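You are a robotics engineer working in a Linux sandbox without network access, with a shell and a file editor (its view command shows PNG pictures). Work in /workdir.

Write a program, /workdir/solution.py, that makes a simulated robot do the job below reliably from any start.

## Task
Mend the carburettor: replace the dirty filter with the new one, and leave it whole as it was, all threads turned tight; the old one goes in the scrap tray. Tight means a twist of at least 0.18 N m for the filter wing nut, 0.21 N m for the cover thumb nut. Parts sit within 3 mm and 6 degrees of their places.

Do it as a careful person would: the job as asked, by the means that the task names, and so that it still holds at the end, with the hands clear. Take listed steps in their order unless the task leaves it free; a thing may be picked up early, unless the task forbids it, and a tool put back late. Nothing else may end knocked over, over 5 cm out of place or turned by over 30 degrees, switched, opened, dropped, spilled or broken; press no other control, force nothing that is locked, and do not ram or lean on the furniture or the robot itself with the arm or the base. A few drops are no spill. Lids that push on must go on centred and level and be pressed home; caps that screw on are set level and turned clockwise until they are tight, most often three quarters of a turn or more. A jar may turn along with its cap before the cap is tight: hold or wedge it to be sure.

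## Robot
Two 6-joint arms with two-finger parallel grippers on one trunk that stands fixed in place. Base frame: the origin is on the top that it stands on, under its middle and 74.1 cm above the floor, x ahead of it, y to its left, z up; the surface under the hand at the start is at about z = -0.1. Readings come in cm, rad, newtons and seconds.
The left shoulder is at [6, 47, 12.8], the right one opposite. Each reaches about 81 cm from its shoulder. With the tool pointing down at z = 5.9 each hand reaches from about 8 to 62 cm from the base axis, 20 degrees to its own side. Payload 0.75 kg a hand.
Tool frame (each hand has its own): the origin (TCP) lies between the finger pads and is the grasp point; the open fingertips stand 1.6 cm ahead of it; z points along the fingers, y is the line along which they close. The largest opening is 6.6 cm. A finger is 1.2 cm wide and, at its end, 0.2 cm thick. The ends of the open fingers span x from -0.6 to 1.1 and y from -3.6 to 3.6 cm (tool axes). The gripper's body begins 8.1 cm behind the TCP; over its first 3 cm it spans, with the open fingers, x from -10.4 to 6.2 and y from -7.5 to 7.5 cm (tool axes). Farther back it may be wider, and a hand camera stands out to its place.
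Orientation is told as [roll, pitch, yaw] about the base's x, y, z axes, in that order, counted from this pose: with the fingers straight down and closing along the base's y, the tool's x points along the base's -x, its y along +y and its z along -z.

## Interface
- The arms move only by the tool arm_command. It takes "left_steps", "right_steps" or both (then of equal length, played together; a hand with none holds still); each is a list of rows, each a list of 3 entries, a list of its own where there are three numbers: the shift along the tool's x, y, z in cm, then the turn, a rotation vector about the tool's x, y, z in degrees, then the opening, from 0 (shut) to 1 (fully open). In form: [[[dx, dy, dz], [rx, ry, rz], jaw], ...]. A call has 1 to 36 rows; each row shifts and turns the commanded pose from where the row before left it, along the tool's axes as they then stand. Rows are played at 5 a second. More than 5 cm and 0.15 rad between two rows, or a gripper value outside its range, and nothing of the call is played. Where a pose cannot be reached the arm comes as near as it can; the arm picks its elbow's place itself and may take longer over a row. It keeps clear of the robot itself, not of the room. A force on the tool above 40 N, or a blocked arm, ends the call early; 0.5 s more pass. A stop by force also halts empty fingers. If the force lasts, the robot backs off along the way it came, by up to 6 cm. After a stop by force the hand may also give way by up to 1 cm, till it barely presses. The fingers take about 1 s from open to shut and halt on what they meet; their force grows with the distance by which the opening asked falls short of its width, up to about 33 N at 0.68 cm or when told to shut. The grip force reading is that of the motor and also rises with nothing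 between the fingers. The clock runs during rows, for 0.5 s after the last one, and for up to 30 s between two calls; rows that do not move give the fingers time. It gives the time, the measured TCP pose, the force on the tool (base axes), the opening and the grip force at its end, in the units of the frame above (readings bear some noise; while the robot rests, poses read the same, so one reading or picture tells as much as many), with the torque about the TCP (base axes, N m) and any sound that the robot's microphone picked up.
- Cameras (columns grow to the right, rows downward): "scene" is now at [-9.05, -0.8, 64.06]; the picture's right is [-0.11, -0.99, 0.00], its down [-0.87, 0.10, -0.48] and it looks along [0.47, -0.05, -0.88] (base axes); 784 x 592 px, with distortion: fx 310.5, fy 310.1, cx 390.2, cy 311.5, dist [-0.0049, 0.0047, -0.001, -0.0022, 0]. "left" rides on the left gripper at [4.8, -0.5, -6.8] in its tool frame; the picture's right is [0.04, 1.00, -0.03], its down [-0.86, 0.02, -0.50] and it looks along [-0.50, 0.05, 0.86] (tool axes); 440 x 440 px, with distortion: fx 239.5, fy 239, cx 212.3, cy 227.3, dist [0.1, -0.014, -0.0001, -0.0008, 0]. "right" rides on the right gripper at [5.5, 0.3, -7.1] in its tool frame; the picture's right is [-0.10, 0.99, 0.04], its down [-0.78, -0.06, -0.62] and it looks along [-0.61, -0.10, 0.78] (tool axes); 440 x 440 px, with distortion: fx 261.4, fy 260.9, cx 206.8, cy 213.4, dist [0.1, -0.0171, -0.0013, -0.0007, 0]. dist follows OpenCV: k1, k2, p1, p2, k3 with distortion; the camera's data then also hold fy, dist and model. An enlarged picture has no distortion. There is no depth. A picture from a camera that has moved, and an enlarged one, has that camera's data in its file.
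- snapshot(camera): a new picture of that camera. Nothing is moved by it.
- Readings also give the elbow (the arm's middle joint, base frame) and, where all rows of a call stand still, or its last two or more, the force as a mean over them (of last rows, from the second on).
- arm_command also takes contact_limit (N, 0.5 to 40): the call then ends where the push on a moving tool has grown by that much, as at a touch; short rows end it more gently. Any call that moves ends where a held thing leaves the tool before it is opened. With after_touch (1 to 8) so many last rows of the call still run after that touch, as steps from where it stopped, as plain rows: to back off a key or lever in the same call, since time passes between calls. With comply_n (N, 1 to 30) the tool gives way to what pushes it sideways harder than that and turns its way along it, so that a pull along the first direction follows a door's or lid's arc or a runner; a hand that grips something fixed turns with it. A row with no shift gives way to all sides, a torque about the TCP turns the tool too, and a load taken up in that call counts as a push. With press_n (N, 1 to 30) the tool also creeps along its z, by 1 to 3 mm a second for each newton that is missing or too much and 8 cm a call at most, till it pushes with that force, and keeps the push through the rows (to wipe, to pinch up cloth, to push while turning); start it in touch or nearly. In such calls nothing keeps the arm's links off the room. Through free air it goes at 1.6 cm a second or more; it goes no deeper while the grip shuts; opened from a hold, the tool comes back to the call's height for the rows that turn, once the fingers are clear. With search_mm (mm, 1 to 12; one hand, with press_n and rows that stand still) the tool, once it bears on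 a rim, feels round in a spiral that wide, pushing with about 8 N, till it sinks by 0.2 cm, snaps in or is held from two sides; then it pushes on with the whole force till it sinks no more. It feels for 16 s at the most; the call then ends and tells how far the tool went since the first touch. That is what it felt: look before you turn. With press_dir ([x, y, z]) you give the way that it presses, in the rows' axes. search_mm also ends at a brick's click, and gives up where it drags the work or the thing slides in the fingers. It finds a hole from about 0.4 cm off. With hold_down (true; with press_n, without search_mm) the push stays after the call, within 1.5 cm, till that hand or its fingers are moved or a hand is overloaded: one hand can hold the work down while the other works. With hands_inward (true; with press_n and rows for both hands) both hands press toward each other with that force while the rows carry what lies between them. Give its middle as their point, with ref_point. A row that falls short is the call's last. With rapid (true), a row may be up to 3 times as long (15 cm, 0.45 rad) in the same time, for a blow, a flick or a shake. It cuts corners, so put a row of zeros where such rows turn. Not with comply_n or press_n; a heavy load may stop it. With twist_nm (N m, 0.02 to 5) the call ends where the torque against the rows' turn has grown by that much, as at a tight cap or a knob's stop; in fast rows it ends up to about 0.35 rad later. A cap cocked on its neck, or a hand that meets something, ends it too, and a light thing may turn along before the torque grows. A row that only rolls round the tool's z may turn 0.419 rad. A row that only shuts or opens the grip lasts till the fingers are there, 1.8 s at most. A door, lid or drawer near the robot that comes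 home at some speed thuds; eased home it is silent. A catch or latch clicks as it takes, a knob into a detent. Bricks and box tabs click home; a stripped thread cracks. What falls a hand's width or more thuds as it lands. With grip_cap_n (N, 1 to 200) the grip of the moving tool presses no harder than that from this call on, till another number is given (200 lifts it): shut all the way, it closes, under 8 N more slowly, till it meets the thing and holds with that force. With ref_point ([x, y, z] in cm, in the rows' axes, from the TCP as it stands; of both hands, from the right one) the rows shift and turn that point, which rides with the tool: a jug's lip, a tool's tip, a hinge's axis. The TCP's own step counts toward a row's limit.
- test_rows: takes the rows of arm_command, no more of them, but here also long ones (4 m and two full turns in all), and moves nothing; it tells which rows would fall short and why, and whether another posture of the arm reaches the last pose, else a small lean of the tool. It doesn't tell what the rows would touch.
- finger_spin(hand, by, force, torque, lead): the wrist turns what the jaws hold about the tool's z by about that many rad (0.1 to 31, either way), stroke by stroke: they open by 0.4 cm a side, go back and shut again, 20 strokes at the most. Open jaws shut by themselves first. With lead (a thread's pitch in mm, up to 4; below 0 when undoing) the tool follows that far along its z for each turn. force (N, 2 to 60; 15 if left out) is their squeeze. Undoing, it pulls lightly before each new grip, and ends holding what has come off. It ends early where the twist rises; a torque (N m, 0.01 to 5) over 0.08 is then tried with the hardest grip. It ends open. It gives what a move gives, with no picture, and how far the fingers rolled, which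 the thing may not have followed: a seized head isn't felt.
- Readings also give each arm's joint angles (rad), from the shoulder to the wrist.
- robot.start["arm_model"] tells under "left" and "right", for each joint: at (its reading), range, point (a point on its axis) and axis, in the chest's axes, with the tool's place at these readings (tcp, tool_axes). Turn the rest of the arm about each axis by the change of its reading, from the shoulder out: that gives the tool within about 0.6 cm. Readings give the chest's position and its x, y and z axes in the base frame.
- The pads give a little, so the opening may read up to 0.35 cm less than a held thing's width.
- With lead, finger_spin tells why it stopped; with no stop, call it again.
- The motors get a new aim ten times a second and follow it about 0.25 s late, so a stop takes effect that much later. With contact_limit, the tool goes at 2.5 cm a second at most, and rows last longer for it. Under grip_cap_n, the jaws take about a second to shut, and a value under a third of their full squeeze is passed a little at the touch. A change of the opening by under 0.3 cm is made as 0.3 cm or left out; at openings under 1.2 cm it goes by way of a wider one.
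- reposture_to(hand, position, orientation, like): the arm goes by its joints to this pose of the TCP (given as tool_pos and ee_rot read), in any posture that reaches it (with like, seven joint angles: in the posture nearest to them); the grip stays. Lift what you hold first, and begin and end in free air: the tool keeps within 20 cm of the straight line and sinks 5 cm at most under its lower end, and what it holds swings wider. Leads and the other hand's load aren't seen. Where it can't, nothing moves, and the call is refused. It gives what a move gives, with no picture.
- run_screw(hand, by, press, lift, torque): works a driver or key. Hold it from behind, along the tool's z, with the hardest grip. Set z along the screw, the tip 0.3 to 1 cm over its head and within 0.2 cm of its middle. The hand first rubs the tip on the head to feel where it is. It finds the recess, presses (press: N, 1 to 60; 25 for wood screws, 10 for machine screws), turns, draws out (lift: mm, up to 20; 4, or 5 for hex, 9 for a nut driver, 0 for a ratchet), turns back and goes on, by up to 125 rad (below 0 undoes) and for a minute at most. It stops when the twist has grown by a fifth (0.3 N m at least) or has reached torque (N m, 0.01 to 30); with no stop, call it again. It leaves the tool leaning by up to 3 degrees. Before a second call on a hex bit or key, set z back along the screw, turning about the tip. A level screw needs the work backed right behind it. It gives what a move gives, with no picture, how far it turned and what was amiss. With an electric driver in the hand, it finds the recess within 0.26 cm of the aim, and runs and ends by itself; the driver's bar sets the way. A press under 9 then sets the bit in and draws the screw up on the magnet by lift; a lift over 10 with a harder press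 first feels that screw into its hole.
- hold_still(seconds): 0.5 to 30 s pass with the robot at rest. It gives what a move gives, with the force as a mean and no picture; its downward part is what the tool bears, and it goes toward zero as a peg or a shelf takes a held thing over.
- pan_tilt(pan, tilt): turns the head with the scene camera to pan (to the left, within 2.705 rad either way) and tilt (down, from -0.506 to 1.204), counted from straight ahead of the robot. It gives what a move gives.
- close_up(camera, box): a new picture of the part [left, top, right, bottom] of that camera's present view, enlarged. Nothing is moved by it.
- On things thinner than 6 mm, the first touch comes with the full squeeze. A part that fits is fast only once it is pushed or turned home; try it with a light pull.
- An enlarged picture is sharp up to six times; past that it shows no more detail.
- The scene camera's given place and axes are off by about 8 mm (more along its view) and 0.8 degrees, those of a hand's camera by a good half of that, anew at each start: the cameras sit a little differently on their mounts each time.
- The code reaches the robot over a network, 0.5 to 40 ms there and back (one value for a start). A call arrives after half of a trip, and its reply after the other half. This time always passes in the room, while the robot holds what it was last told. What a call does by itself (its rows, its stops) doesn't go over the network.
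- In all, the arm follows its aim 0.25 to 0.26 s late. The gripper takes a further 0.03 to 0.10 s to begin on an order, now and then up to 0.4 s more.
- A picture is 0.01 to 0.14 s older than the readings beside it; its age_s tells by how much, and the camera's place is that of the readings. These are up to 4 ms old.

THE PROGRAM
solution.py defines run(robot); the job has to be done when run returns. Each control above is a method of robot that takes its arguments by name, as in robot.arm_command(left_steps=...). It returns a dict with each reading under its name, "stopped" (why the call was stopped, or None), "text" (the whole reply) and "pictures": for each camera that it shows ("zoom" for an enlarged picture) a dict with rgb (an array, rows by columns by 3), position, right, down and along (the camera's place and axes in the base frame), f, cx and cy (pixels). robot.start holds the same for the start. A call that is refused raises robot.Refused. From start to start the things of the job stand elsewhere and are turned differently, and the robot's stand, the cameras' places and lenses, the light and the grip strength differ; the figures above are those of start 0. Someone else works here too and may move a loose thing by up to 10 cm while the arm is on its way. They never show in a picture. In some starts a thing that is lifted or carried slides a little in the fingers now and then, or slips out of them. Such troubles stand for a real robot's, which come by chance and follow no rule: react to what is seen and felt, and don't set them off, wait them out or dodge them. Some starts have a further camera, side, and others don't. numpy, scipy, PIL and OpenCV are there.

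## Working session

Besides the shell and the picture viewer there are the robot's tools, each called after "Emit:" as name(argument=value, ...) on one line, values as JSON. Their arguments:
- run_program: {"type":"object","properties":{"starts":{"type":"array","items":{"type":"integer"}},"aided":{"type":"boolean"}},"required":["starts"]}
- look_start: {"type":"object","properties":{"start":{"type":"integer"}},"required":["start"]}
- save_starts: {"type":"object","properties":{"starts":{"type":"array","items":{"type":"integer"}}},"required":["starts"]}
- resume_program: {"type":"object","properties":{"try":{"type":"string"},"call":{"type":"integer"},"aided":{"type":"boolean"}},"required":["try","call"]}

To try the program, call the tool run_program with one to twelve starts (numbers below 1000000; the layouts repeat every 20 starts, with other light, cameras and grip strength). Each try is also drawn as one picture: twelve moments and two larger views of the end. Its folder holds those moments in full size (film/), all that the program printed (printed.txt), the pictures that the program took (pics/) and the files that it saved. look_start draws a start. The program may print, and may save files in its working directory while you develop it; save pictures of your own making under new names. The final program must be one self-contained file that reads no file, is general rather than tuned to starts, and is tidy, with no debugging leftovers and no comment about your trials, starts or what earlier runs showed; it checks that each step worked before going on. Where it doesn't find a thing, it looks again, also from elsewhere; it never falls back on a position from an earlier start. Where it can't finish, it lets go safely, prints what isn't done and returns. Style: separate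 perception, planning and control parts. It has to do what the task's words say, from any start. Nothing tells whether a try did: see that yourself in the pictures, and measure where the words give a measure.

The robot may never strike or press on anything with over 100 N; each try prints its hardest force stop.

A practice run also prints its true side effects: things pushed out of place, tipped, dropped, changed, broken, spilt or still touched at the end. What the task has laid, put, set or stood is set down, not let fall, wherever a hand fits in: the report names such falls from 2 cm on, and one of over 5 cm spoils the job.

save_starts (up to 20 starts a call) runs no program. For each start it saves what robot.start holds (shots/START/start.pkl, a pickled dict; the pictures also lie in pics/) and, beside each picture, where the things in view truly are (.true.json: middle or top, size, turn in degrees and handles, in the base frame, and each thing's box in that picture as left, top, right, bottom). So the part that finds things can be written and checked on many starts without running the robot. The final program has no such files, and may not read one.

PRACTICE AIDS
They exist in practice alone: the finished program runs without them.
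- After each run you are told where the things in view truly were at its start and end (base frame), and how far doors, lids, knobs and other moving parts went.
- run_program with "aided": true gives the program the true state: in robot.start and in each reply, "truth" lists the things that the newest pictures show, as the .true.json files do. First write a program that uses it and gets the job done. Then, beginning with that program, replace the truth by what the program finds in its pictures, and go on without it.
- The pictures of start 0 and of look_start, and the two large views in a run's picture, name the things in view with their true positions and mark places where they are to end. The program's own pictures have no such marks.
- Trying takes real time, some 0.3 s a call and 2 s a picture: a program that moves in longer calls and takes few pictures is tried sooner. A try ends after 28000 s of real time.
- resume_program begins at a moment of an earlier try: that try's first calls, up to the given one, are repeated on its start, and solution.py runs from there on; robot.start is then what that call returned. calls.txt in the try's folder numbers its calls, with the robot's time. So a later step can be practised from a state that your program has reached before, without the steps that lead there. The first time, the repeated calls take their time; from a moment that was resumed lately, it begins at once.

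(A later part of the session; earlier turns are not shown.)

```bash
cd /workdir && ls && wc -l src/*.py && python dev/lint.py && ls backup && ls -d */ | head -30
```

```text
__pycache__
backup
dev
pics
runs
shots
solution.py
src
start0
  145 src/00_head.py
  234 src/10_shapes.py
  310 src/20_perception.py
  446 src/30_planning.py
  240 src/40_control.py
  332 src/45_skills.py
  303 src/50_job.py
 2010 total
nodoc wing_nut; nodoc run; 2010 lines
final_048.py
final_050.py
solution_030.py
src_036
src_044
src_047
src_048
src_050
src_055
src_062
src_v1
__pycache__/
backup/
dev/
pics/
runs/
shots/
src/
start0/
```

```bash
cd /workdir && cat src/00_head.py src/10_shapes.py
```

```text
"""Change the air filter of a mower carburettor with a two-armed robot.

The file has five parts: models (the arms' kinematics and the things' shapes),
perception (shapes fitted to pictures, calibration of the arms), planning (clear
hand poses, routes and parking places), control (an arm's moves and skills) and the job.
Lengths are in cm, angles in rad, poses are 4 x 4 matrices in the base frame.
"""
import itertools
from dataclasses import dataclass, field, replace
from functools import partial

import cv2
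import numpy as np
from scipy.optimize import least_squares
from scipy.spatial import ConvexHull
from scipy.spatial.transform import Rotation

DEG = np.pi / 180
UP = np.array([0.0, 0.0, 1.0])


class Trouble(Exception):
    """A step did not work."""


class Dropped(Trouble):
    """The held part has left the fingers."""

    def __init__(self, part, position):
        super().__init__(f"the {part.name} slipped from the fingers")
        self.part, self.position = part, position


# ======================================================================================
# Models: poses and kinematics
# ======================================================================================

def pose(position=(0, 0, 0), turn=(0, 0, 0)):
    """The pose at a position, turned by a rotation vector."""
    matrix = np.eye(4)
    matrix[:3, :3] = cv2.Rodrigues(np.array(turn, float))[0]
    matrix[:3, 3] = position
    return matrix


def about_y(angle):
    return pose(turn=(0, angle, 0))


def about_z(angle):
    return pose(turn=(0, 0, angle))


def inverse(matrix):
    return np.linalg.inv(matrix)


def apply(matrix, points):
    return np.asarray(points, float) @ matrix[:3, :3].T + matrix[:3, 3]


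def turn_of(matrix):
    return Rotation.from_matrix(matrix[:3, :3]).as_rotvec()


def nudged(matrix, shift=(0, 0, 0), turn=(0, 0, 0)):
    """The pose shifted, and turned about its own origin, along the base's axes."""
    result = pose(turn=turn) @ matrix
    result[:3, 3] = matrix[:3, 3] + shift
    return result


def norm(vectors):
    return np.linalg.norm(vectors, axis=-1)


def bearing(vector):
    return np.arctan2(vector[1], vector[0])


def heading(angle):
    return np.array([np.cos(angle), np.sin(angle), 0.0])


def wrap(angle, period=2 * np.pi):
    return (angle + period / 2) % period - period / 2


def jacobian(function, x, step=1e-5):
    value = function(x)
    return np.array([(function(x + step * e) - value) / step for e in np.eye(len(x))]).T


class Kinematics:
    """One arm: nominal, as the robot reads it, and true, as calibrated."""

    UPPER_ARM, FOREARM, HAND = 30.585, 30.0, 20.0
    ELBOW_CRANK = 0.196
    LOWEST = np.array([-2.9, -1.4, 0.24, -2.0, 0.25, -2.92])
    HIGHEST = np.array([2.9, 1.36, 2.7, 2.0, 2.17, 2.92])

    def __init__(self, shoulder):
        self.shoulder = shoulder
        self.offsets = np.zeros(6)
        self.shift = np.zeros(3)
        self.camera_error = np.eye(4)

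    def nominal_pose(self, q):
        elbow = pose(self.shoulder, q[0] * UP) @ about_y(q[1])
        wrist = elbow @ pose(self.UPPER_ARM * UP, (0, q[2], 0)) @ pose(self.FOREARM * UP, q[3] * UP)
        return wrist @ about_y(q[4]) @ pose(self.HAND * UP, q[5] * UP)

    def nominal_joints(self, tool):
        """The joints for a pose of the tool, with the elbow up."""
        a, b = self.UPPER_ARM, self.FOREARM
        wrist = tool[:3, 3] - self.HAND * tool[:3, 2] - self.shoulder
        span = np.clip(norm(wrist), 1.0, a + b - 1e-3)
        pitch = np.arccos(wrist[2] / norm(wrist)) - np.arccos((a * a + span ** 2 - b * b) / (2 * a * span))
        bend = np.arccos((span ** 2 - a * a - b * b) / (2 * a * b))
        m = (about_z(bearing(wrist)) @ about_y(pitch + bend)).T @ tool
        return np.array([bearing(wrist), pitch, bend, np.arctan2(m[1, 2], m[0, 2]),
                         np.arccos(np.clip(m[2, 2], -1, 1)), np.arctan2(m[2, 1], -m[2, 0])])

    def true_pose(self, q):
        return pose(self.shift) @ self.nominal_pose(q + self.offsets)

    def true_joints(self, tool):
        return self.nominal_joints(pose(-self.shift) @ tool) - self.offsets

    def reaches(self, tool):
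        q = self.true_joints(tool)
        return bool(np.all(q > self.LOWEST) and np.all(q < self.HIGHEST))

    def outward(self, point):
        return bearing(point - self.shoulder)

    def within_reach(self, tool, most_lean):
        """The pose, leant outward about the TCP no more than it takes to reach it; None if that fails."""
        sideways = heading(self.outward(tool[:3, 3]) - np.pi / 2)
        leant = (nudged(tool, turn=lean * sideways) for lean in np.arange(0, most_lean + 1e-6, DEG))
        return next(filter(self.reaches, leant), None)

    def true_camera(self, q, given):
        """Where the hand's camera truly is when the robot gives its pose as `given`."""
        return self.true_pose(q) @ self.camera_error @ inverse(self.nominal_pose(q)) @ given


# ======================================================================================
# Models: shapes of the things
# ======================================================================================

def lathe(*profile, sides=40):
    """Corners of a body of revolution from (radius, height) pairs."""
    angles = np.arange(sides) * 2 * np.pi / sides
    return np.array([(r * np.cos(a), r * np.sin(a), z) for r, z in profile for a in angles])


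def cylinder(radius, bottom, top, sides=40):
    return lathe((radius, bottom), (radius, top), sides=sides)


def slab(outline, thickness):
    """Corners of an outline in the x-z plane, thickened along y."""
    return np.array([(x, side * thickness / 2, z) for x, z in outline for side in (-1, 1)])


def rectangle(length, width, height):
    return np.array([(x * length / 2, y * width / 2, height) for x, y in ((1, 1), (-1, 1), (-1, -1), (1, -1))])


def box(length, width, height):
    return np.vstack([rectangle(length, width, 0), rectangle(length, width, height)])


class Solid:
    """A convex body, with a colour if it has a dependable one."""

    def __init__(self, corners, colour=None):
        hull = ConvexHull(corners)
        self.corners, self.colour = corners, colour
        self.planes = np.unique(hull.equations.round(6), axis=0)
        self.edges = []
        for face, neighbours in enumerate(hull.neighbors):
            for opposite, other in enumerate(neighbours):
                a, b = hull.equations[[face, other], :3]
                if face < other and a @ b < 1 - 1e-6:
                    start, end = corners[np.delete(hull.simplices[face], opposite)]
                    self.edges.append((start, end, a, b, a @ b < 0.75, 1.0))

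    def entry(self, eye, rays):
        """At what multiple of each ray it enters the body; infinite if it misses."""
        along = rays @ self.planes[:, :3].T + 1e-12
        crossing = -(self.planes[:, :3] @ eye + self.planes[:, 3] + 0.02) / along
        enter = np.where(along < 0, crossing, 0).max(axis=1)
        leave = np.where(along > 0, crossing, np.inf).min(axis=1)
        return np.where(enter < leave, enter, np.inf)


def mark(loop, facing=1, weight=3.0):
    """Edges of a closed line, such as a hole's rim, on an upper or a lower face."""
    return [(a, b, facing * UP, facing * UP, True, weight) for a, b in zip(loop, np.roll(loop, 1, axis=0))]


class Shape:
    """A thing made of solids; its origin is the middle of its foot.

    `period` is the turn about its axis after which it looks the same, 0 if it is round.
    """

    def __init__(self, solids, marks=(), period=0.0):
        self.solids, self.period = solids, period
        edges = [edge for solid in solids for edge in solid.edges] + list(marks)
        self.starts, self.ends, self.faces_a, self.faces_b, self.sharp, self.weights = map(np.array, zip(*edges))
        self.corners = np.vstack([solid.corners for solid in solids])
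        low, high = self.corners.min(axis=0), self.corners.max(axis=0)
        self.middle, self.size, self.height = (low + high) / 2, (high - low).max(), high[2]

    def footing(self, place):
        """The point under the shape's middle that is level with its lowest corner."""
        return np.r_[apply(place, self.middle)[:2], apply(place, self.corners)[:, 2].min()]

    def resting(self, footing, turned):
        """The shape's place when it is turned like this and rests on the footing."""
        return pose(footing - self.footing(turned)) @ turned

    def entries(self, eye, points):
        return np.array([solid.entry(eye, points - eye) for solid in self.solids])

    def hides(self, eye, points):
        return self.entries(eye, points).min(axis=0) < 1

    def outline(self, eye, count):
        """Points and directions of the edges that are seen from the eye, and how long these look in all."""
        front_a = np.sum((eye - self.starts) * self.faces_a, axis=1) > 0
        front_b = np.sum((eye - self.starts) * self.faces_b, axis=1) > 0
        drawn = (front_a != front_b) | (self.sharp & front_a)
        starts, spans = self.starts[drawn], (self.ends - self.starts)[drawn]
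        lengths = self.weights[drawn] * norm(np.cross(starts - eye, spans)) / norm(starts - eye) ** 2
        spread = np.interp((np.arange(count) + 0.5) / count * lengths.sum(),
                           np.r_[0, np.cumsum(lengths)], np.arange(len(lengths) + 1))
        index = spread.astype(int)
        points = starts[index] + (spread - index)[:, None] * spans[index]
        seen = ~self.hides(eye, points)
        return points[seen], spans[index][seen], lengths.sum() * seen.mean()

    def patches(self, eye):
        """For each colour, surface points of that colour that are seen from the eye."""
        patches = {}
        for index, solid in enumerate(self.solids):
            if solid.colour:
                picks = solid.corners[np.arange(24) * 37 % len(solid.corners)]
                middle = solid.corners.mean(axis=0)
                inside = middle + np.linspace(0.3, 0.85, 24)[:, None] * (picks - middle)
                entries = self.entries(eye, inside)
                first = entries.argmin(axis=0) == index
                if first.sum() >= 3:
                    patches[solid.colour] = eye + (inside - eye)[first] * entries[index, first, None]
        return patches


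SEAT_HEIGHT, FILTER_HEIGHT, COVER_HEIGHT, STUD_HEIGHT = 8.8, 5.8, 9.2, 18.7
COVER_DECK = SEAT_HEIGHT + 7.6           # the height of the flat round the cover's knob
FINGERTIPS = np.array([0.0, 0.0, 1.6])   # in the tool's frame
OPEN, AJAR = 6.6, 5.3                    # the fingers' widest gap, and one that keeps them over the filter
FULL_GRIP = 200                          # N: a cap that leaves the grip its whole strength


@dataclass(frozen=True)
class Grip:
    """Where and how hard the finger pads hold a part."""
    height: float                # over the part's foot
    width: float
    force: float = FULL_GRIP
    slants: tuple = (0, np.pi)   # the least and the greatest angle between the hand and the part's axis
    yaw: float = None            # of the hand against a standing part, where it matters
    aside: float = 0.0           # from the part's axis, for a pinch on its wall
    endwise: bool = False        # whether the fingers close along the part's axis
    firm: bool = True            # whether the part can be fitted with it


@dataclass(frozen=True, eq=False)
class Part:
    """A loose thing."""
    name: str
    shape: Shape
    tumbles: tuple = ()     # how else it can rest: by what angle it is tipped, and rolled about its axis
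    grips: tuple = ()       # the first is for fitting it
    seat: float = 0.0       # height of its foot over the table when it is fitted
    hole: float = 0.0       # height over its foot of the hole that the stud must find
    pitch: float = 0.0      # of its thread, if it is a nut

    @property
    def lean(self):
        """How far it may lean on the stud."""
        return 5 * DEG if self.pitch else 0.0

    def rests(self, footing):
        """The places in which it can rest on a footing, the upright one first."""
        return [self.shape.resting(footing, about_y(tip) @ about_z(roll)) for tip, roll in ((0, 0), *self.tumbles)]

    def turning_grip(self, way):
        """The grip for turning it clockwise (1) or back (-1)."""
        return [grip for grip in self.grips if grip.firm][0 if way > 0 else -1]


ON_SIDE, ON_HEAD = (90 * DEG, 0), (180 * DEG, 0)
FROM_ABOVE, FROM_BESIDE, FROM_BELOW = (0, 40 * DEG), (50 * DEG, 130 * DEG), (125 * DEG, np.pi)


def by_ends(length, force=FULL_GRIP):
    return Grip(length / 2, length - 0.1, force, FROM_BESIDE, endwise=True, firm=False)


def thumb_nut_solids(foot=0.0):
    return [Solid(lathe((1.5, 0.25), (1.59, 0.33), (1.59, 1.52), (1.42, 1.6), sides=10) + foot * UP),
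            Solid(cylinder(1.245, foot, foot + 0.5))]


def brass_ring(height, facing=1):
    return mark(lathe((0.535, height)), facing) + mark(lathe((0.335, height)), facing, 1.5)


def cover_solids(foot=0.0):
    return [Solid(lathe((4.3, 0), (4.3, 6.7), (4.2, 7.12), (3.9, 7.38), (2.0, 7.6)) + foot * UP, "red"),
            Solid(lathe((2.0, 7.6), (2.0, 9.1), (1.9, COVER_HEIGHT)) + foot * UP)]


def thumb_nut():
    shape = Shape(thumb_nut_solids(), brass_ring(1.6) + brass_ring(0, -1), period=36 * DEG)
    grips = (Grip(1.05, 2.95), by_ends(1.6))
    return Part("thumb nut", shape, (ON_SIDE, ON_HEAD), grips, SEAT_HEIGHT + COVER_HEIGHT, pitch=0.1)


def cover():
    shape = Shape(cover_solids(), mark(lathe((0.36, COVER_HEIGHT)), 1, 5.0) + mark(lathe((4.0, 0)), -1, 1.0))
    by_knob = [Grip(8.6, 3.9, 28, FROM_ABOVE), Grip(8.85, 3.9, slants=(0, 95 * DEG), firm=False)]
    by_wall = [Grip(0.8, 0.45, slants=FROM_BELOW, aside=side * 4.15, firm=False) for side in (-1, 1)]
    on_shoulder = (139 * DEG, 0)
    return Part("cover", shape, (ON_SIDE, on_shoulder, ON_HEAD), (*by_knob, *by_wall), SEAT_HEIGHT, hole=8.75)


def wing_nut():
    wing = slab([(0.7, 0.15), (0.9, 0.15), (1.7, 0.7), (1.9, 1.25), (1.8, 1.6), (1.4, 1.7), (1, 1.5), (0.7, 0.9)], 0.3)
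    shape = Shape([Solid(cylinder(0.8, 0, 0.8)), Solid(wing), Solid(wing * (-1, 1, 1))],
                  mark(lathe((0.425, 0.8))) + mark(lathe((0.425, 0)), -1), period=np.pi)
    tumbles = ((90 * DEG, 71 * DEG), (90 * DEG, 109 * DEG), (126 * DEG, 90 * DEG))
    by_hub = [Grip(0.5, 1.42, slants=FROM_ABOVE, yaw=side * 22.5 * DEG) for side in (-1, 1)]
    by_wing_tips = Grip(1.15, 3.65, 15, yaw=90 * DEG, firm=False)
    grips = (*by_hub, by_wing_tips, by_ends(0.9))
    return Part("wing nut", shape, tumbles, grips, SEAT_HEIGHT + FILTER_HEIGHT, pitch=0.125)


def air_filter(name, colour):
    shape = Shape([Solid(cylinder(2.8, 0, 0.5)), Solid(cylinder(2.7, 0.4, 5.4), colour),
                   Solid(cylinder(2.8, 5.3, FILTER_HEIGHT))],
                  mark(lathe((0.45, FILTER_HEIGHT)), 1, 5.0) + mark(lathe((1.75, 0)), -1, 0.5))
    grips = (Grip(4.4, 5.5, 18), by_ends(FILTER_HEIGHT, 18))
    return Part(name, shape, (ON_SIDE, ON_HEAD), grips, SEAT_HEIGHT, hole=5.3)


def scrap_tray():
    posts = [cylinder(0.8, 0, 3.2, sides=12) + corner for corner in rectangle(11.3, 9.2, 0)]
    return Part("scrap tray", Shape([Solid(np.vstack(posts), "blue")], period=np.pi))


def fingers_shape(gap):
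    """The two fingers in the tool's frame, a little oversized, as they hide things from the camera."""
    sections = ((1.85, -0.8, 0.8, 0.5), (-3.0, -2.1, 2.2, 2.4), (-6.0, -2.9, 3.6, 2.8))
    finger = np.array([(x, gap / 2 + y, z) for z, left, right, thick in sections
                       for x in (left, right) for y in (0, thick)])
    return Shape([Solid(finger), Solid(finger * (1, -1, 1))])


THUMB_NUT, COVER, WING_NUT, TRAY = thumb_nut(), cover(), wing_nut(), scrap_tray()
DIRTY_FILTER, NEW_FILTER = air_filter("dirty filter", "dark"), air_filter("new filter", "yellow")
DISH = Solid(cylinder(4.72, 8.4, 9.4))
CARBURETTOR = Shape([DISH, *cover_solids(SEAT_HEIGHT), *thumb_nut_solids(18.03)], brass_ring(19.63), period=36 * DEG)
BARE_STUD = Shape([DISH, Solid(cylinder(0.34, SEAT_HEIGHT, STUD_HEIGHT, sides=12))])
LEAFLET = Shape([Solid(slab([(0, 0.3), (15, 26.3), (0.1, 0.3)], 42))], period=2 * np.pi)
```

```bash
cd /workdir && cp -r src backup/src_069 && cat src/20_perception.py
```

```text
# ======================================================================================
# Perception: shapes fitted to pictures
# ======================================================================================

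HUES = {"red": (0, 24), "yellow": (42, 17), "blue": (215, 28)}
CHANCE, LIKELY, SURE = 0.23, 0.4, 0.62   # scores of a sighting
COARSE, FINE = 24, 40                    # steps of a search along the size of the sought thing

# How far a fit may shift and turn a thing along the base's axes.
STANDING = (2.0, 2.0, 0.1, 0.2 * DEG, 0.2 * DEG, 20 * DEG)
UPRIGHT = (2.0, 2.0, 3.0, 0.2 * DEG, 0.2 * DEG, 20 * DEG)
RESTING = (2.0, 2.0, 0.15, 1.5 * DEG, 1.5 * DEG, 20 * DEG)
ROUGHLY_STANDING = (2.0, 2.0, 1.0, 4 * DEG, 4 * DEG, 20 * DEG)
LEANING = (2.0, 2.0, 2.0, 10 * DEG, 10 * DEG, 20 * DEG)
ON_THREAD = (0.2, 0.2, 1.0, 0.2 * DEG, 0.2 * DEG, 20 * DEG)
ON_STUD = (0.3, 0.3, 1.0, 3 * DEG, 3 * DEG, 20 * DEG)
IN_HAND = (0.5, 0.5, 0.2, 2 * DEG, 2 * DEG, 20 * DEG)


def given_pose(data):
    """The pose that the robot gives for a picture's camera."""
    axes = np.array([data["right"], data["down"], data["along"]]).T
    return pose(data["position"], Rotation.from_matrix(axes).as_rotvec())


class Picture:
    """An undistorted picture with its camera's pose and what stands in front of the lens."""

    def __init__(self, data, camera, blockers=(), joints=None):
        self.rgb = data["rgb"].astype(np.float32)
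        self.focal, self.centre = data["f"], np.array([data["cx"], data["cy"]])
        self.given, self.camera, self.eye = given_pose(data), camera, camera[:3, 3]
        self.blockers, self.joints = blockers, joints
        self.maps = {}

    def project(self, points, camera=None):
        camera = self.camera if camera is None else camera
        local = (points - camera[:3, 3]) @ camera[:3, :3]
        return local[..., :2] / np.maximum(local[..., 2:], 0.1) * self.focal + self.centre

    def pixels_per_cm(self, point):
        return self.focal / max((point - self.eye) @ self.camera[:3, 2], 1.0)

    def shows(self, points):
        pixels = self.project(points)
        shown = np.all((pixels > 2) & (pixels < np.array(self.rgb.shape[1::-1]) - 3), axis=1)
        for shape, place in self.blockers:
            shown &= ~shape.hides(apply(inverse(place), self.eye), apply(inverse(place), points))
        return shown

    def edge_map(self, blur):
        """Twice the edges' angle at each pixel as a complex number; its size nears 1 at a clear edge."""
        blur = 1.3 ** round(np.log(max(blur, 0.7)) / np.log(1.3))
        if blur not in self.maps:
            dy, dx = np.gradient(cv2.GaussianBlur(self.rgb, (0, 0), blur) * blur, axis=(0, 1))
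            doubled = np.sum((dx + 1j * dy) ** 2, axis=2)
            self.maps[blur] = np.pad(doubled / (np.abs(doubled) + 40), 1).astype(np.complex64)
        return self.maps[blur]

    def colour_map(self, colour):
        """Which pixels have this colour."""
        if colour not in self.maps:
            smooth = cv2.GaussianBlur(self.rgb, (0, 0), 1.0)
            hue, saturation, value = cv2.split(cv2.cvtColor(smooth, cv2.COLOR_RGB2HSV))
            if colour == "dark":
                found = value < 0.6 * np.percentile(value, 85)
            else:
                middle, spread = HUES[colour]
                found = (np.abs(wrap(hue - middle, 360)) < spread) & (saturation > 0.38) & (value > 25)
            self.maps[colour] = np.pad(found, 1)
        return self.maps[colour]

    def sample(self, padded_map, points):
        pixels = np.clip(self.project(points) + 1.5, 0, np.array(padded_map.shape[1::-1]) - 1).astype(np.int32)
        return padded_map[pixels[..., 1], pixels[..., 0]]

    def outline(self, shape, place, count, whole=False):
        """The shape's edge points that show here, their normals in the picture, and their share of all."""
        points, spans, _ = shape.outline(apply(inverse(place), self.eye), count)
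        shown = self.shows(apply(place, points)) | whole
        points, spans = points[shown], spans[shown]
        along = self.project(apply(place, points + 0.01 * spans)) - self.project(apply(place, points))
        return points, along[:, ::-1] * (1, -1) / (norm(along)[:, None] + 1e-12), shown.mean()


@dataclass
class Sighting:
    """Where a shape was seen, how well it fits, and the edge points that say so."""
    place: np.ndarray
    score: float
    picture: Picture
    points: np.ndarray
    normals: np.ndarray
    pixels: np.ndarray

    def misfit(self, place, camera=None):
        return np.sum((self.picture.project(apply(place, self.points), camera) - self.pixels) * self.normals, axis=1)


def likeness(picture, shape, place, shifts, blur_cm, count, whole):
    """How well the shape's edges and colours match the picture at each shift from the place, up to 1.

    With `whole` no allowance is made for what is hidden.
    """
    points, normals, share = picture.outline(shape, place, count, whole)
    if share < 0.25 or len(points) < 8:
        return np.zeros(len(shifts))
    edges = picture.edge_map(blur_cm * picture.pixels_per_cm(apply(place, shape.middle)))
    expected = (normals[:, 0] - 1j * normals[:, 1]) ** 2
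    score = (picture.sample(edges, apply(place, points) + shifts[:, None]) @ expected).real / len(points)
    for colour, patch in shape.patches(apply(inverse(place), picture.eye)).items():
        patch = apply(place, patch)
        patch = patch[picture.shows(patch) | whole]
        if len(patch) >= 3:
            coloured = picture.sample(picture.colour_map(colour), patch + shifts[:, None]).mean(axis=1)
            score *= np.minimum(0.3 + coloured, 1)
    return score * min(0.5 + share, 1)


def match_edges(picture, shape, place, reach):
    """Pair the shape's edge points with the picture's best edge within `reach` pixels across them."""
    points, normals, _ = picture.outline(shape, place, 260)
    pixels = picture.project(apply(place, points))
    if len(points) == 0:
        return points, normals, pixels
    across = np.arange(-reach - 2, reach + 2.1, 0.5)
    along = np.arange(-2, 3)[:, None, None] * normals[:, ::-1] * (1, -1)
    grid = ((pixels + along)[:, :, None] + across[:, None] * normals[:, None]).astype(np.float32)
    profiles = np.mean([cv2.remap(picture.rgb, g, None, cv2.INTER_LINEAR, borderMode=cv2.BORDER_REPLICATE)
                        for g in grid], axis=0)
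    slopes = norm(profiles[:, 4:] - profiles[:, :-4])
    before, here, after, across = slopes[:, :-2], slopes[:, 1:-1], slopes[:, 2:], across[3:-3]
    merit = (here >= before) & (here > after)
    best = np.arange(len(points)), (merit * here / (here + 25) * np.exp(-(across / reach) ** 2)).argmax(axis=1)
    clear = merit[best] & (here[best] > 5)
    fraction = (after - before)[best] / (4 * (2 * here - before - after)[best] + 1e-6)
    pixels = pixels + (across[best[1]] + fraction)[:, None] * normals
    return points[clear], normals[clear], pixels[clear]


def refine(picture, shape, guess, freedom, slack, whole):
    """Fit the shape's pose to the edges near the guess; `freedom` is how far each coordinate may go."""
    pivot = pose(shape.middle)
    scale = picture.pixels_per_cm(apply(guess, shape.middle))

    def placed(x):
        return nudged(guess @ pivot, *np.split(x * freedom, 2)) @ inverse(pivot)

    x = np.zeros(6)
    for reach in np.maximum(slack * scale * np.array([1.0, 0.7, 0.45, 0.25, 0.15]), 2.5):
        sighting = Sighting(guess, 0.0, picture, *match_edges(picture, shape, placed(x), reach))
        if len(sighting.points) < 15:
            return sighting
        slope = jacobian(lambda v: sighting.misfit(placed(v)), x)
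        for _ in range(5):
            misfit = sighting.misfit(placed(x))
            weighted = slope.T / (1 + (misfit / (0.25 * reach)) ** 2) / reach ** 2
            x = x - np.linalg.solve(weighted @ slope + np.eye(6), weighted @ misfit + x)
    score = likeness(picture, shape, placed(x), np.zeros((1, 3)), shape.size / 140, 200, whole)[0]
    return replace(sighting, place=placed(x), score=score)


def spins(shape, place, step):
    """The place turned about the vertical in all the ways that look different."""
    upright = abs(place[2, 2]) > 0.99
    period, pivot = (shape.period, place[:3, 3]) if upright else (2 * np.pi, shape.footing(place))
    count = int(np.ceil(period * shape.size / 3 / step)) or 1
    return [pose(pivot, period * i / count * UP) @ pose(-pivot) @ place for i in range(count)]


def locate(picture, shape, guess, radius, freedom=STANDING, fineness=COARSE, heights=(0.0,), turned=True, allowed=None,
           least=LIKELY):
    """The best sighting of the shape within `radius` of the guess, or None.

    `allowed` may tell for an array of positions at which of them its middle can be.
    A search that is wider than the thing takes it only where it shows well.
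    """
    step, wide = shape.size / fineness, radius > shape.size
    tiles = int(np.ceil(radius / (0.15 * norm(guess[:3, 3] - picture.eye))))
    tile = radius / tiles
    ticks = np.arange(-np.ceil(tile / step), np.ceil(tile / step) + 1) * step
    shifts = np.array(list(itertools.product(ticks, ticks, heights)))
    candidates = []
    for x, y in itertools.product(np.arange(1 - tiles, tiles, 2) * tile, repeat=2):
        centre = nudged(guess, (x, y, 0))
        usable = shifts[norm(shifts[:, :2] + (x, y)) <= radius + step]
        for possible in filter(None, (allowed, wide and picture.shows)):
            usable = usable[possible(apply(centre, shape.middle) + usable)]
        for place in (spins(shape, centre, step) if turned else [centre]) if len(usable) else ():
            scores = likeness(picture, shape, place, usable, 0.5 * step, 90, wide)
            scores *= 1 - 0.1 * norm(usable[:, :2] + (x, y)) / (radius + step)
            candidates.append((scores.max(), nudged(place, usable[scores.argmax()])))
    candidates.sort(key=lambda candidate: -candidate[0])
    sightings = [refine(picture, shape, place, np.array(freedom), 1.5 * step, wide)
                 for score, place in candidates[:5] if score > max(0.1, 0.75 * candidates[0][0])]
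    return max((s for s in sightings if s.score > least), key=lambda s: s.score, default=None)


def locate_resting(picture, part, footing, radius, enough=1.0, **options):
    """The best sighting of a part near the footing, whether it stands or has tumbled over; or None.

    The search ends at the first way of resting that scores `enough`.
    """
    def evidence(sighting):
        *_, length = part.shape.outline(apply(inverse(sighting.place), picture.eye), 200)
        return (sighting.score - CHANCE) * length

    sightings = []
    for rest in part.rests(footing):
        sightings += filter(None, [locate(picture, part.shape, rest, radius, RESTING, **options)])
        if any(sighting.score >= enough for sighting in sightings):
            break
    return max(sightings, key=evidence, default=None)


def locate_leaning(picture, shape, guess, radius, **options):
    """The best sighting of a shape that is propped up near the guess, as guessed or at any other angle; or None."""
    search = partial(locate, picture, shape, radius=radius, freedom=LEANING,
                     heights=np.linspace(-0.3, 0.3, 5) * shape.size, **options)
    sightings = [search(guess, fineness=FINE)]
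    for tip, roll in itertools.product(np.arange(10, 180, 20) * DEG, np.arange(0, shape.period or 1, 90 * DEG)):
        sightings.append(search(pose(apply(guess, shape.middle)) @ about_y(tip) @ about_z(roll) @ pose(-shape.middle)))
    return max(filter(None, sightings), key=lambda sighting: sighting.score, default=None)


def locate_wall(picture, leaflet):
    """The place of the wall behind the leaflet: on the line of the table across which the colour changes most."""
    colours, line = np.pad(picture.rgb, ((1, 1), (1, 1), (0, 0))), np.outer(np.arange(-55, 56), (0, 1, 0))

    def contrast(place):
        before, behind = (apply(place, line + (side, 0, 0)) for side in (-1.5, 1.5))
        change = picture.sample(colours, before) - picture.sample(colours, behind)
        shown = ~LEAFLET.hides(apply(inverse(leaflet), picture.eye), apply(inverse(leaflet), before))
        return norm(np.median(change[shown], axis=0)) if shown.any() else 0.0

    lines = itertools.product(leaflet[0, 3] + np.arange(12, 42), np.arange(-16, 17) * DEG)
    return max((pose((x, 0, leaflet[2, 3]), yaw * UP) for x, yaw in lines), key=contrast)


class Camera:
    """Takes enlarged pictures of chosen spots."""

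    def __init__(self, robot, name, data):
        self.robot, self.name = robot, name
        self.focal, self.centre = data["f"], np.array([data["cx"], data["cy"]])
        self.size = np.array(data["rgb"].shape[1::-1])

    def close_up(self, camera, point, radius):
        local = apply(inverse(camera), point)
        depth = max(local[2], 1.0)
        half = np.clip(self.focal * radius * norm(local) / depth ** 2 / self.size[1], 1 / 12, 1 / 2) * self.size
        middle = np.clip(local[:2] / depth * self.focal + self.centre, half, self.size - half)
        box = [int(round(v)) for v in (*(middle - half), *(middle + half))]
        return self.robot.close_up(camera=self.name, box=box)["pictures"]["zoom"]


class SceneCamera(Camera):
    """The camera on the mast; `shift` brings what it sees into line with the arms."""

    def __init__(self, robot):
        super().__init__(robot, "scene", robot.start["pictures"]["scene"])
        self.given, self.shift = given_pose(robot.start["pictures"]["scene"]), np.zeros(3)

    def turn(self, pan, tilt):
        """Turn the head and take a picture of all that it sees."""
        self.robot.pan_tilt(pan=pan, tilt=tilt)
        return self.look(np.zeros(3), np.inf)

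    def look(self, point, radius, blockers=()):
        data = self.close_up(pose(self.shift) @ self.given, point, radius)
        self.given = given_pose(data)
        return Picture(data, pose(self.shift) @ self.given, blockers)

    def grounded(self, place, level):
        """The place stood upright and slid along the line of sight to this level."""
        ray = place[:3, 3] - self.given[:3, 3] - self.shift
        return pose(place[:3, 3] + ray * (level - place[2, 3]) / ray[2], bearing(place[:, 0]) * UP)


def calibrate(kinematics, mount, sightings, touch=None):
    """Fit an arm's joint offsets and its camera's seat to sightings of the closed carburettor.

    `touch` are the joints at which the fingers, ajar, touched the cover's deck.
    Returns the carburettor's place and each sighting's median misfit in pixels.
    """
    spread = np.r_[np.array([1, 1, 4, 4, 3]) * DEG, [0.4] * 3, [0.6 * DEG] * 3, [3.0] * 3]
    first, tips = sightings[0].place[:3, 3], FINGERTIPS + np.outer((-0.5, 0.5), (0, AJAR, 0))
    yaws = [bearing(sighting.place[:, 0]) for sighting in sightings]

    def adopt(x):
        offsets, seat, lean, moved = np.split(x * spread, [5, 8, 11])
        kinematics.offsets = np.r_[0, offsets]
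        kinematics.camera_error = mount @ pose(seat, lean) @ inverse(mount)
        foot = first + moved
        return foot, [s.misfit(pose(foot, yaw * UP), kinematics.true_camera(s.picture.joints, s.picture.given))
                      for s, yaw in zip(sightings, yaws)]

    def residuals(x, softness):
        foot, misfits = adopt(x)
        misfit = np.concatenate(misfits)
        gap = 0 if touch is None else apply(kinematics.true_pose(touch), tips)[:, 2].min() - foot[2] - COVER_DECK
        return np.r_[0.5 * misfit / (1 + (misfit / softness) ** 2) ** 0.4, x, gap / 0.002]

    x = np.zeros(len(spread))
    for softness in (50.0, 1.0):
        x = least_squares(residuals, x, args=(softness,), max_nfev=20).x
    foot, misfits = adopt(x)
    return pose(foot, yaws[-1] * UP), [np.median(np.abs(misfit)) for misfit in misfits]
```

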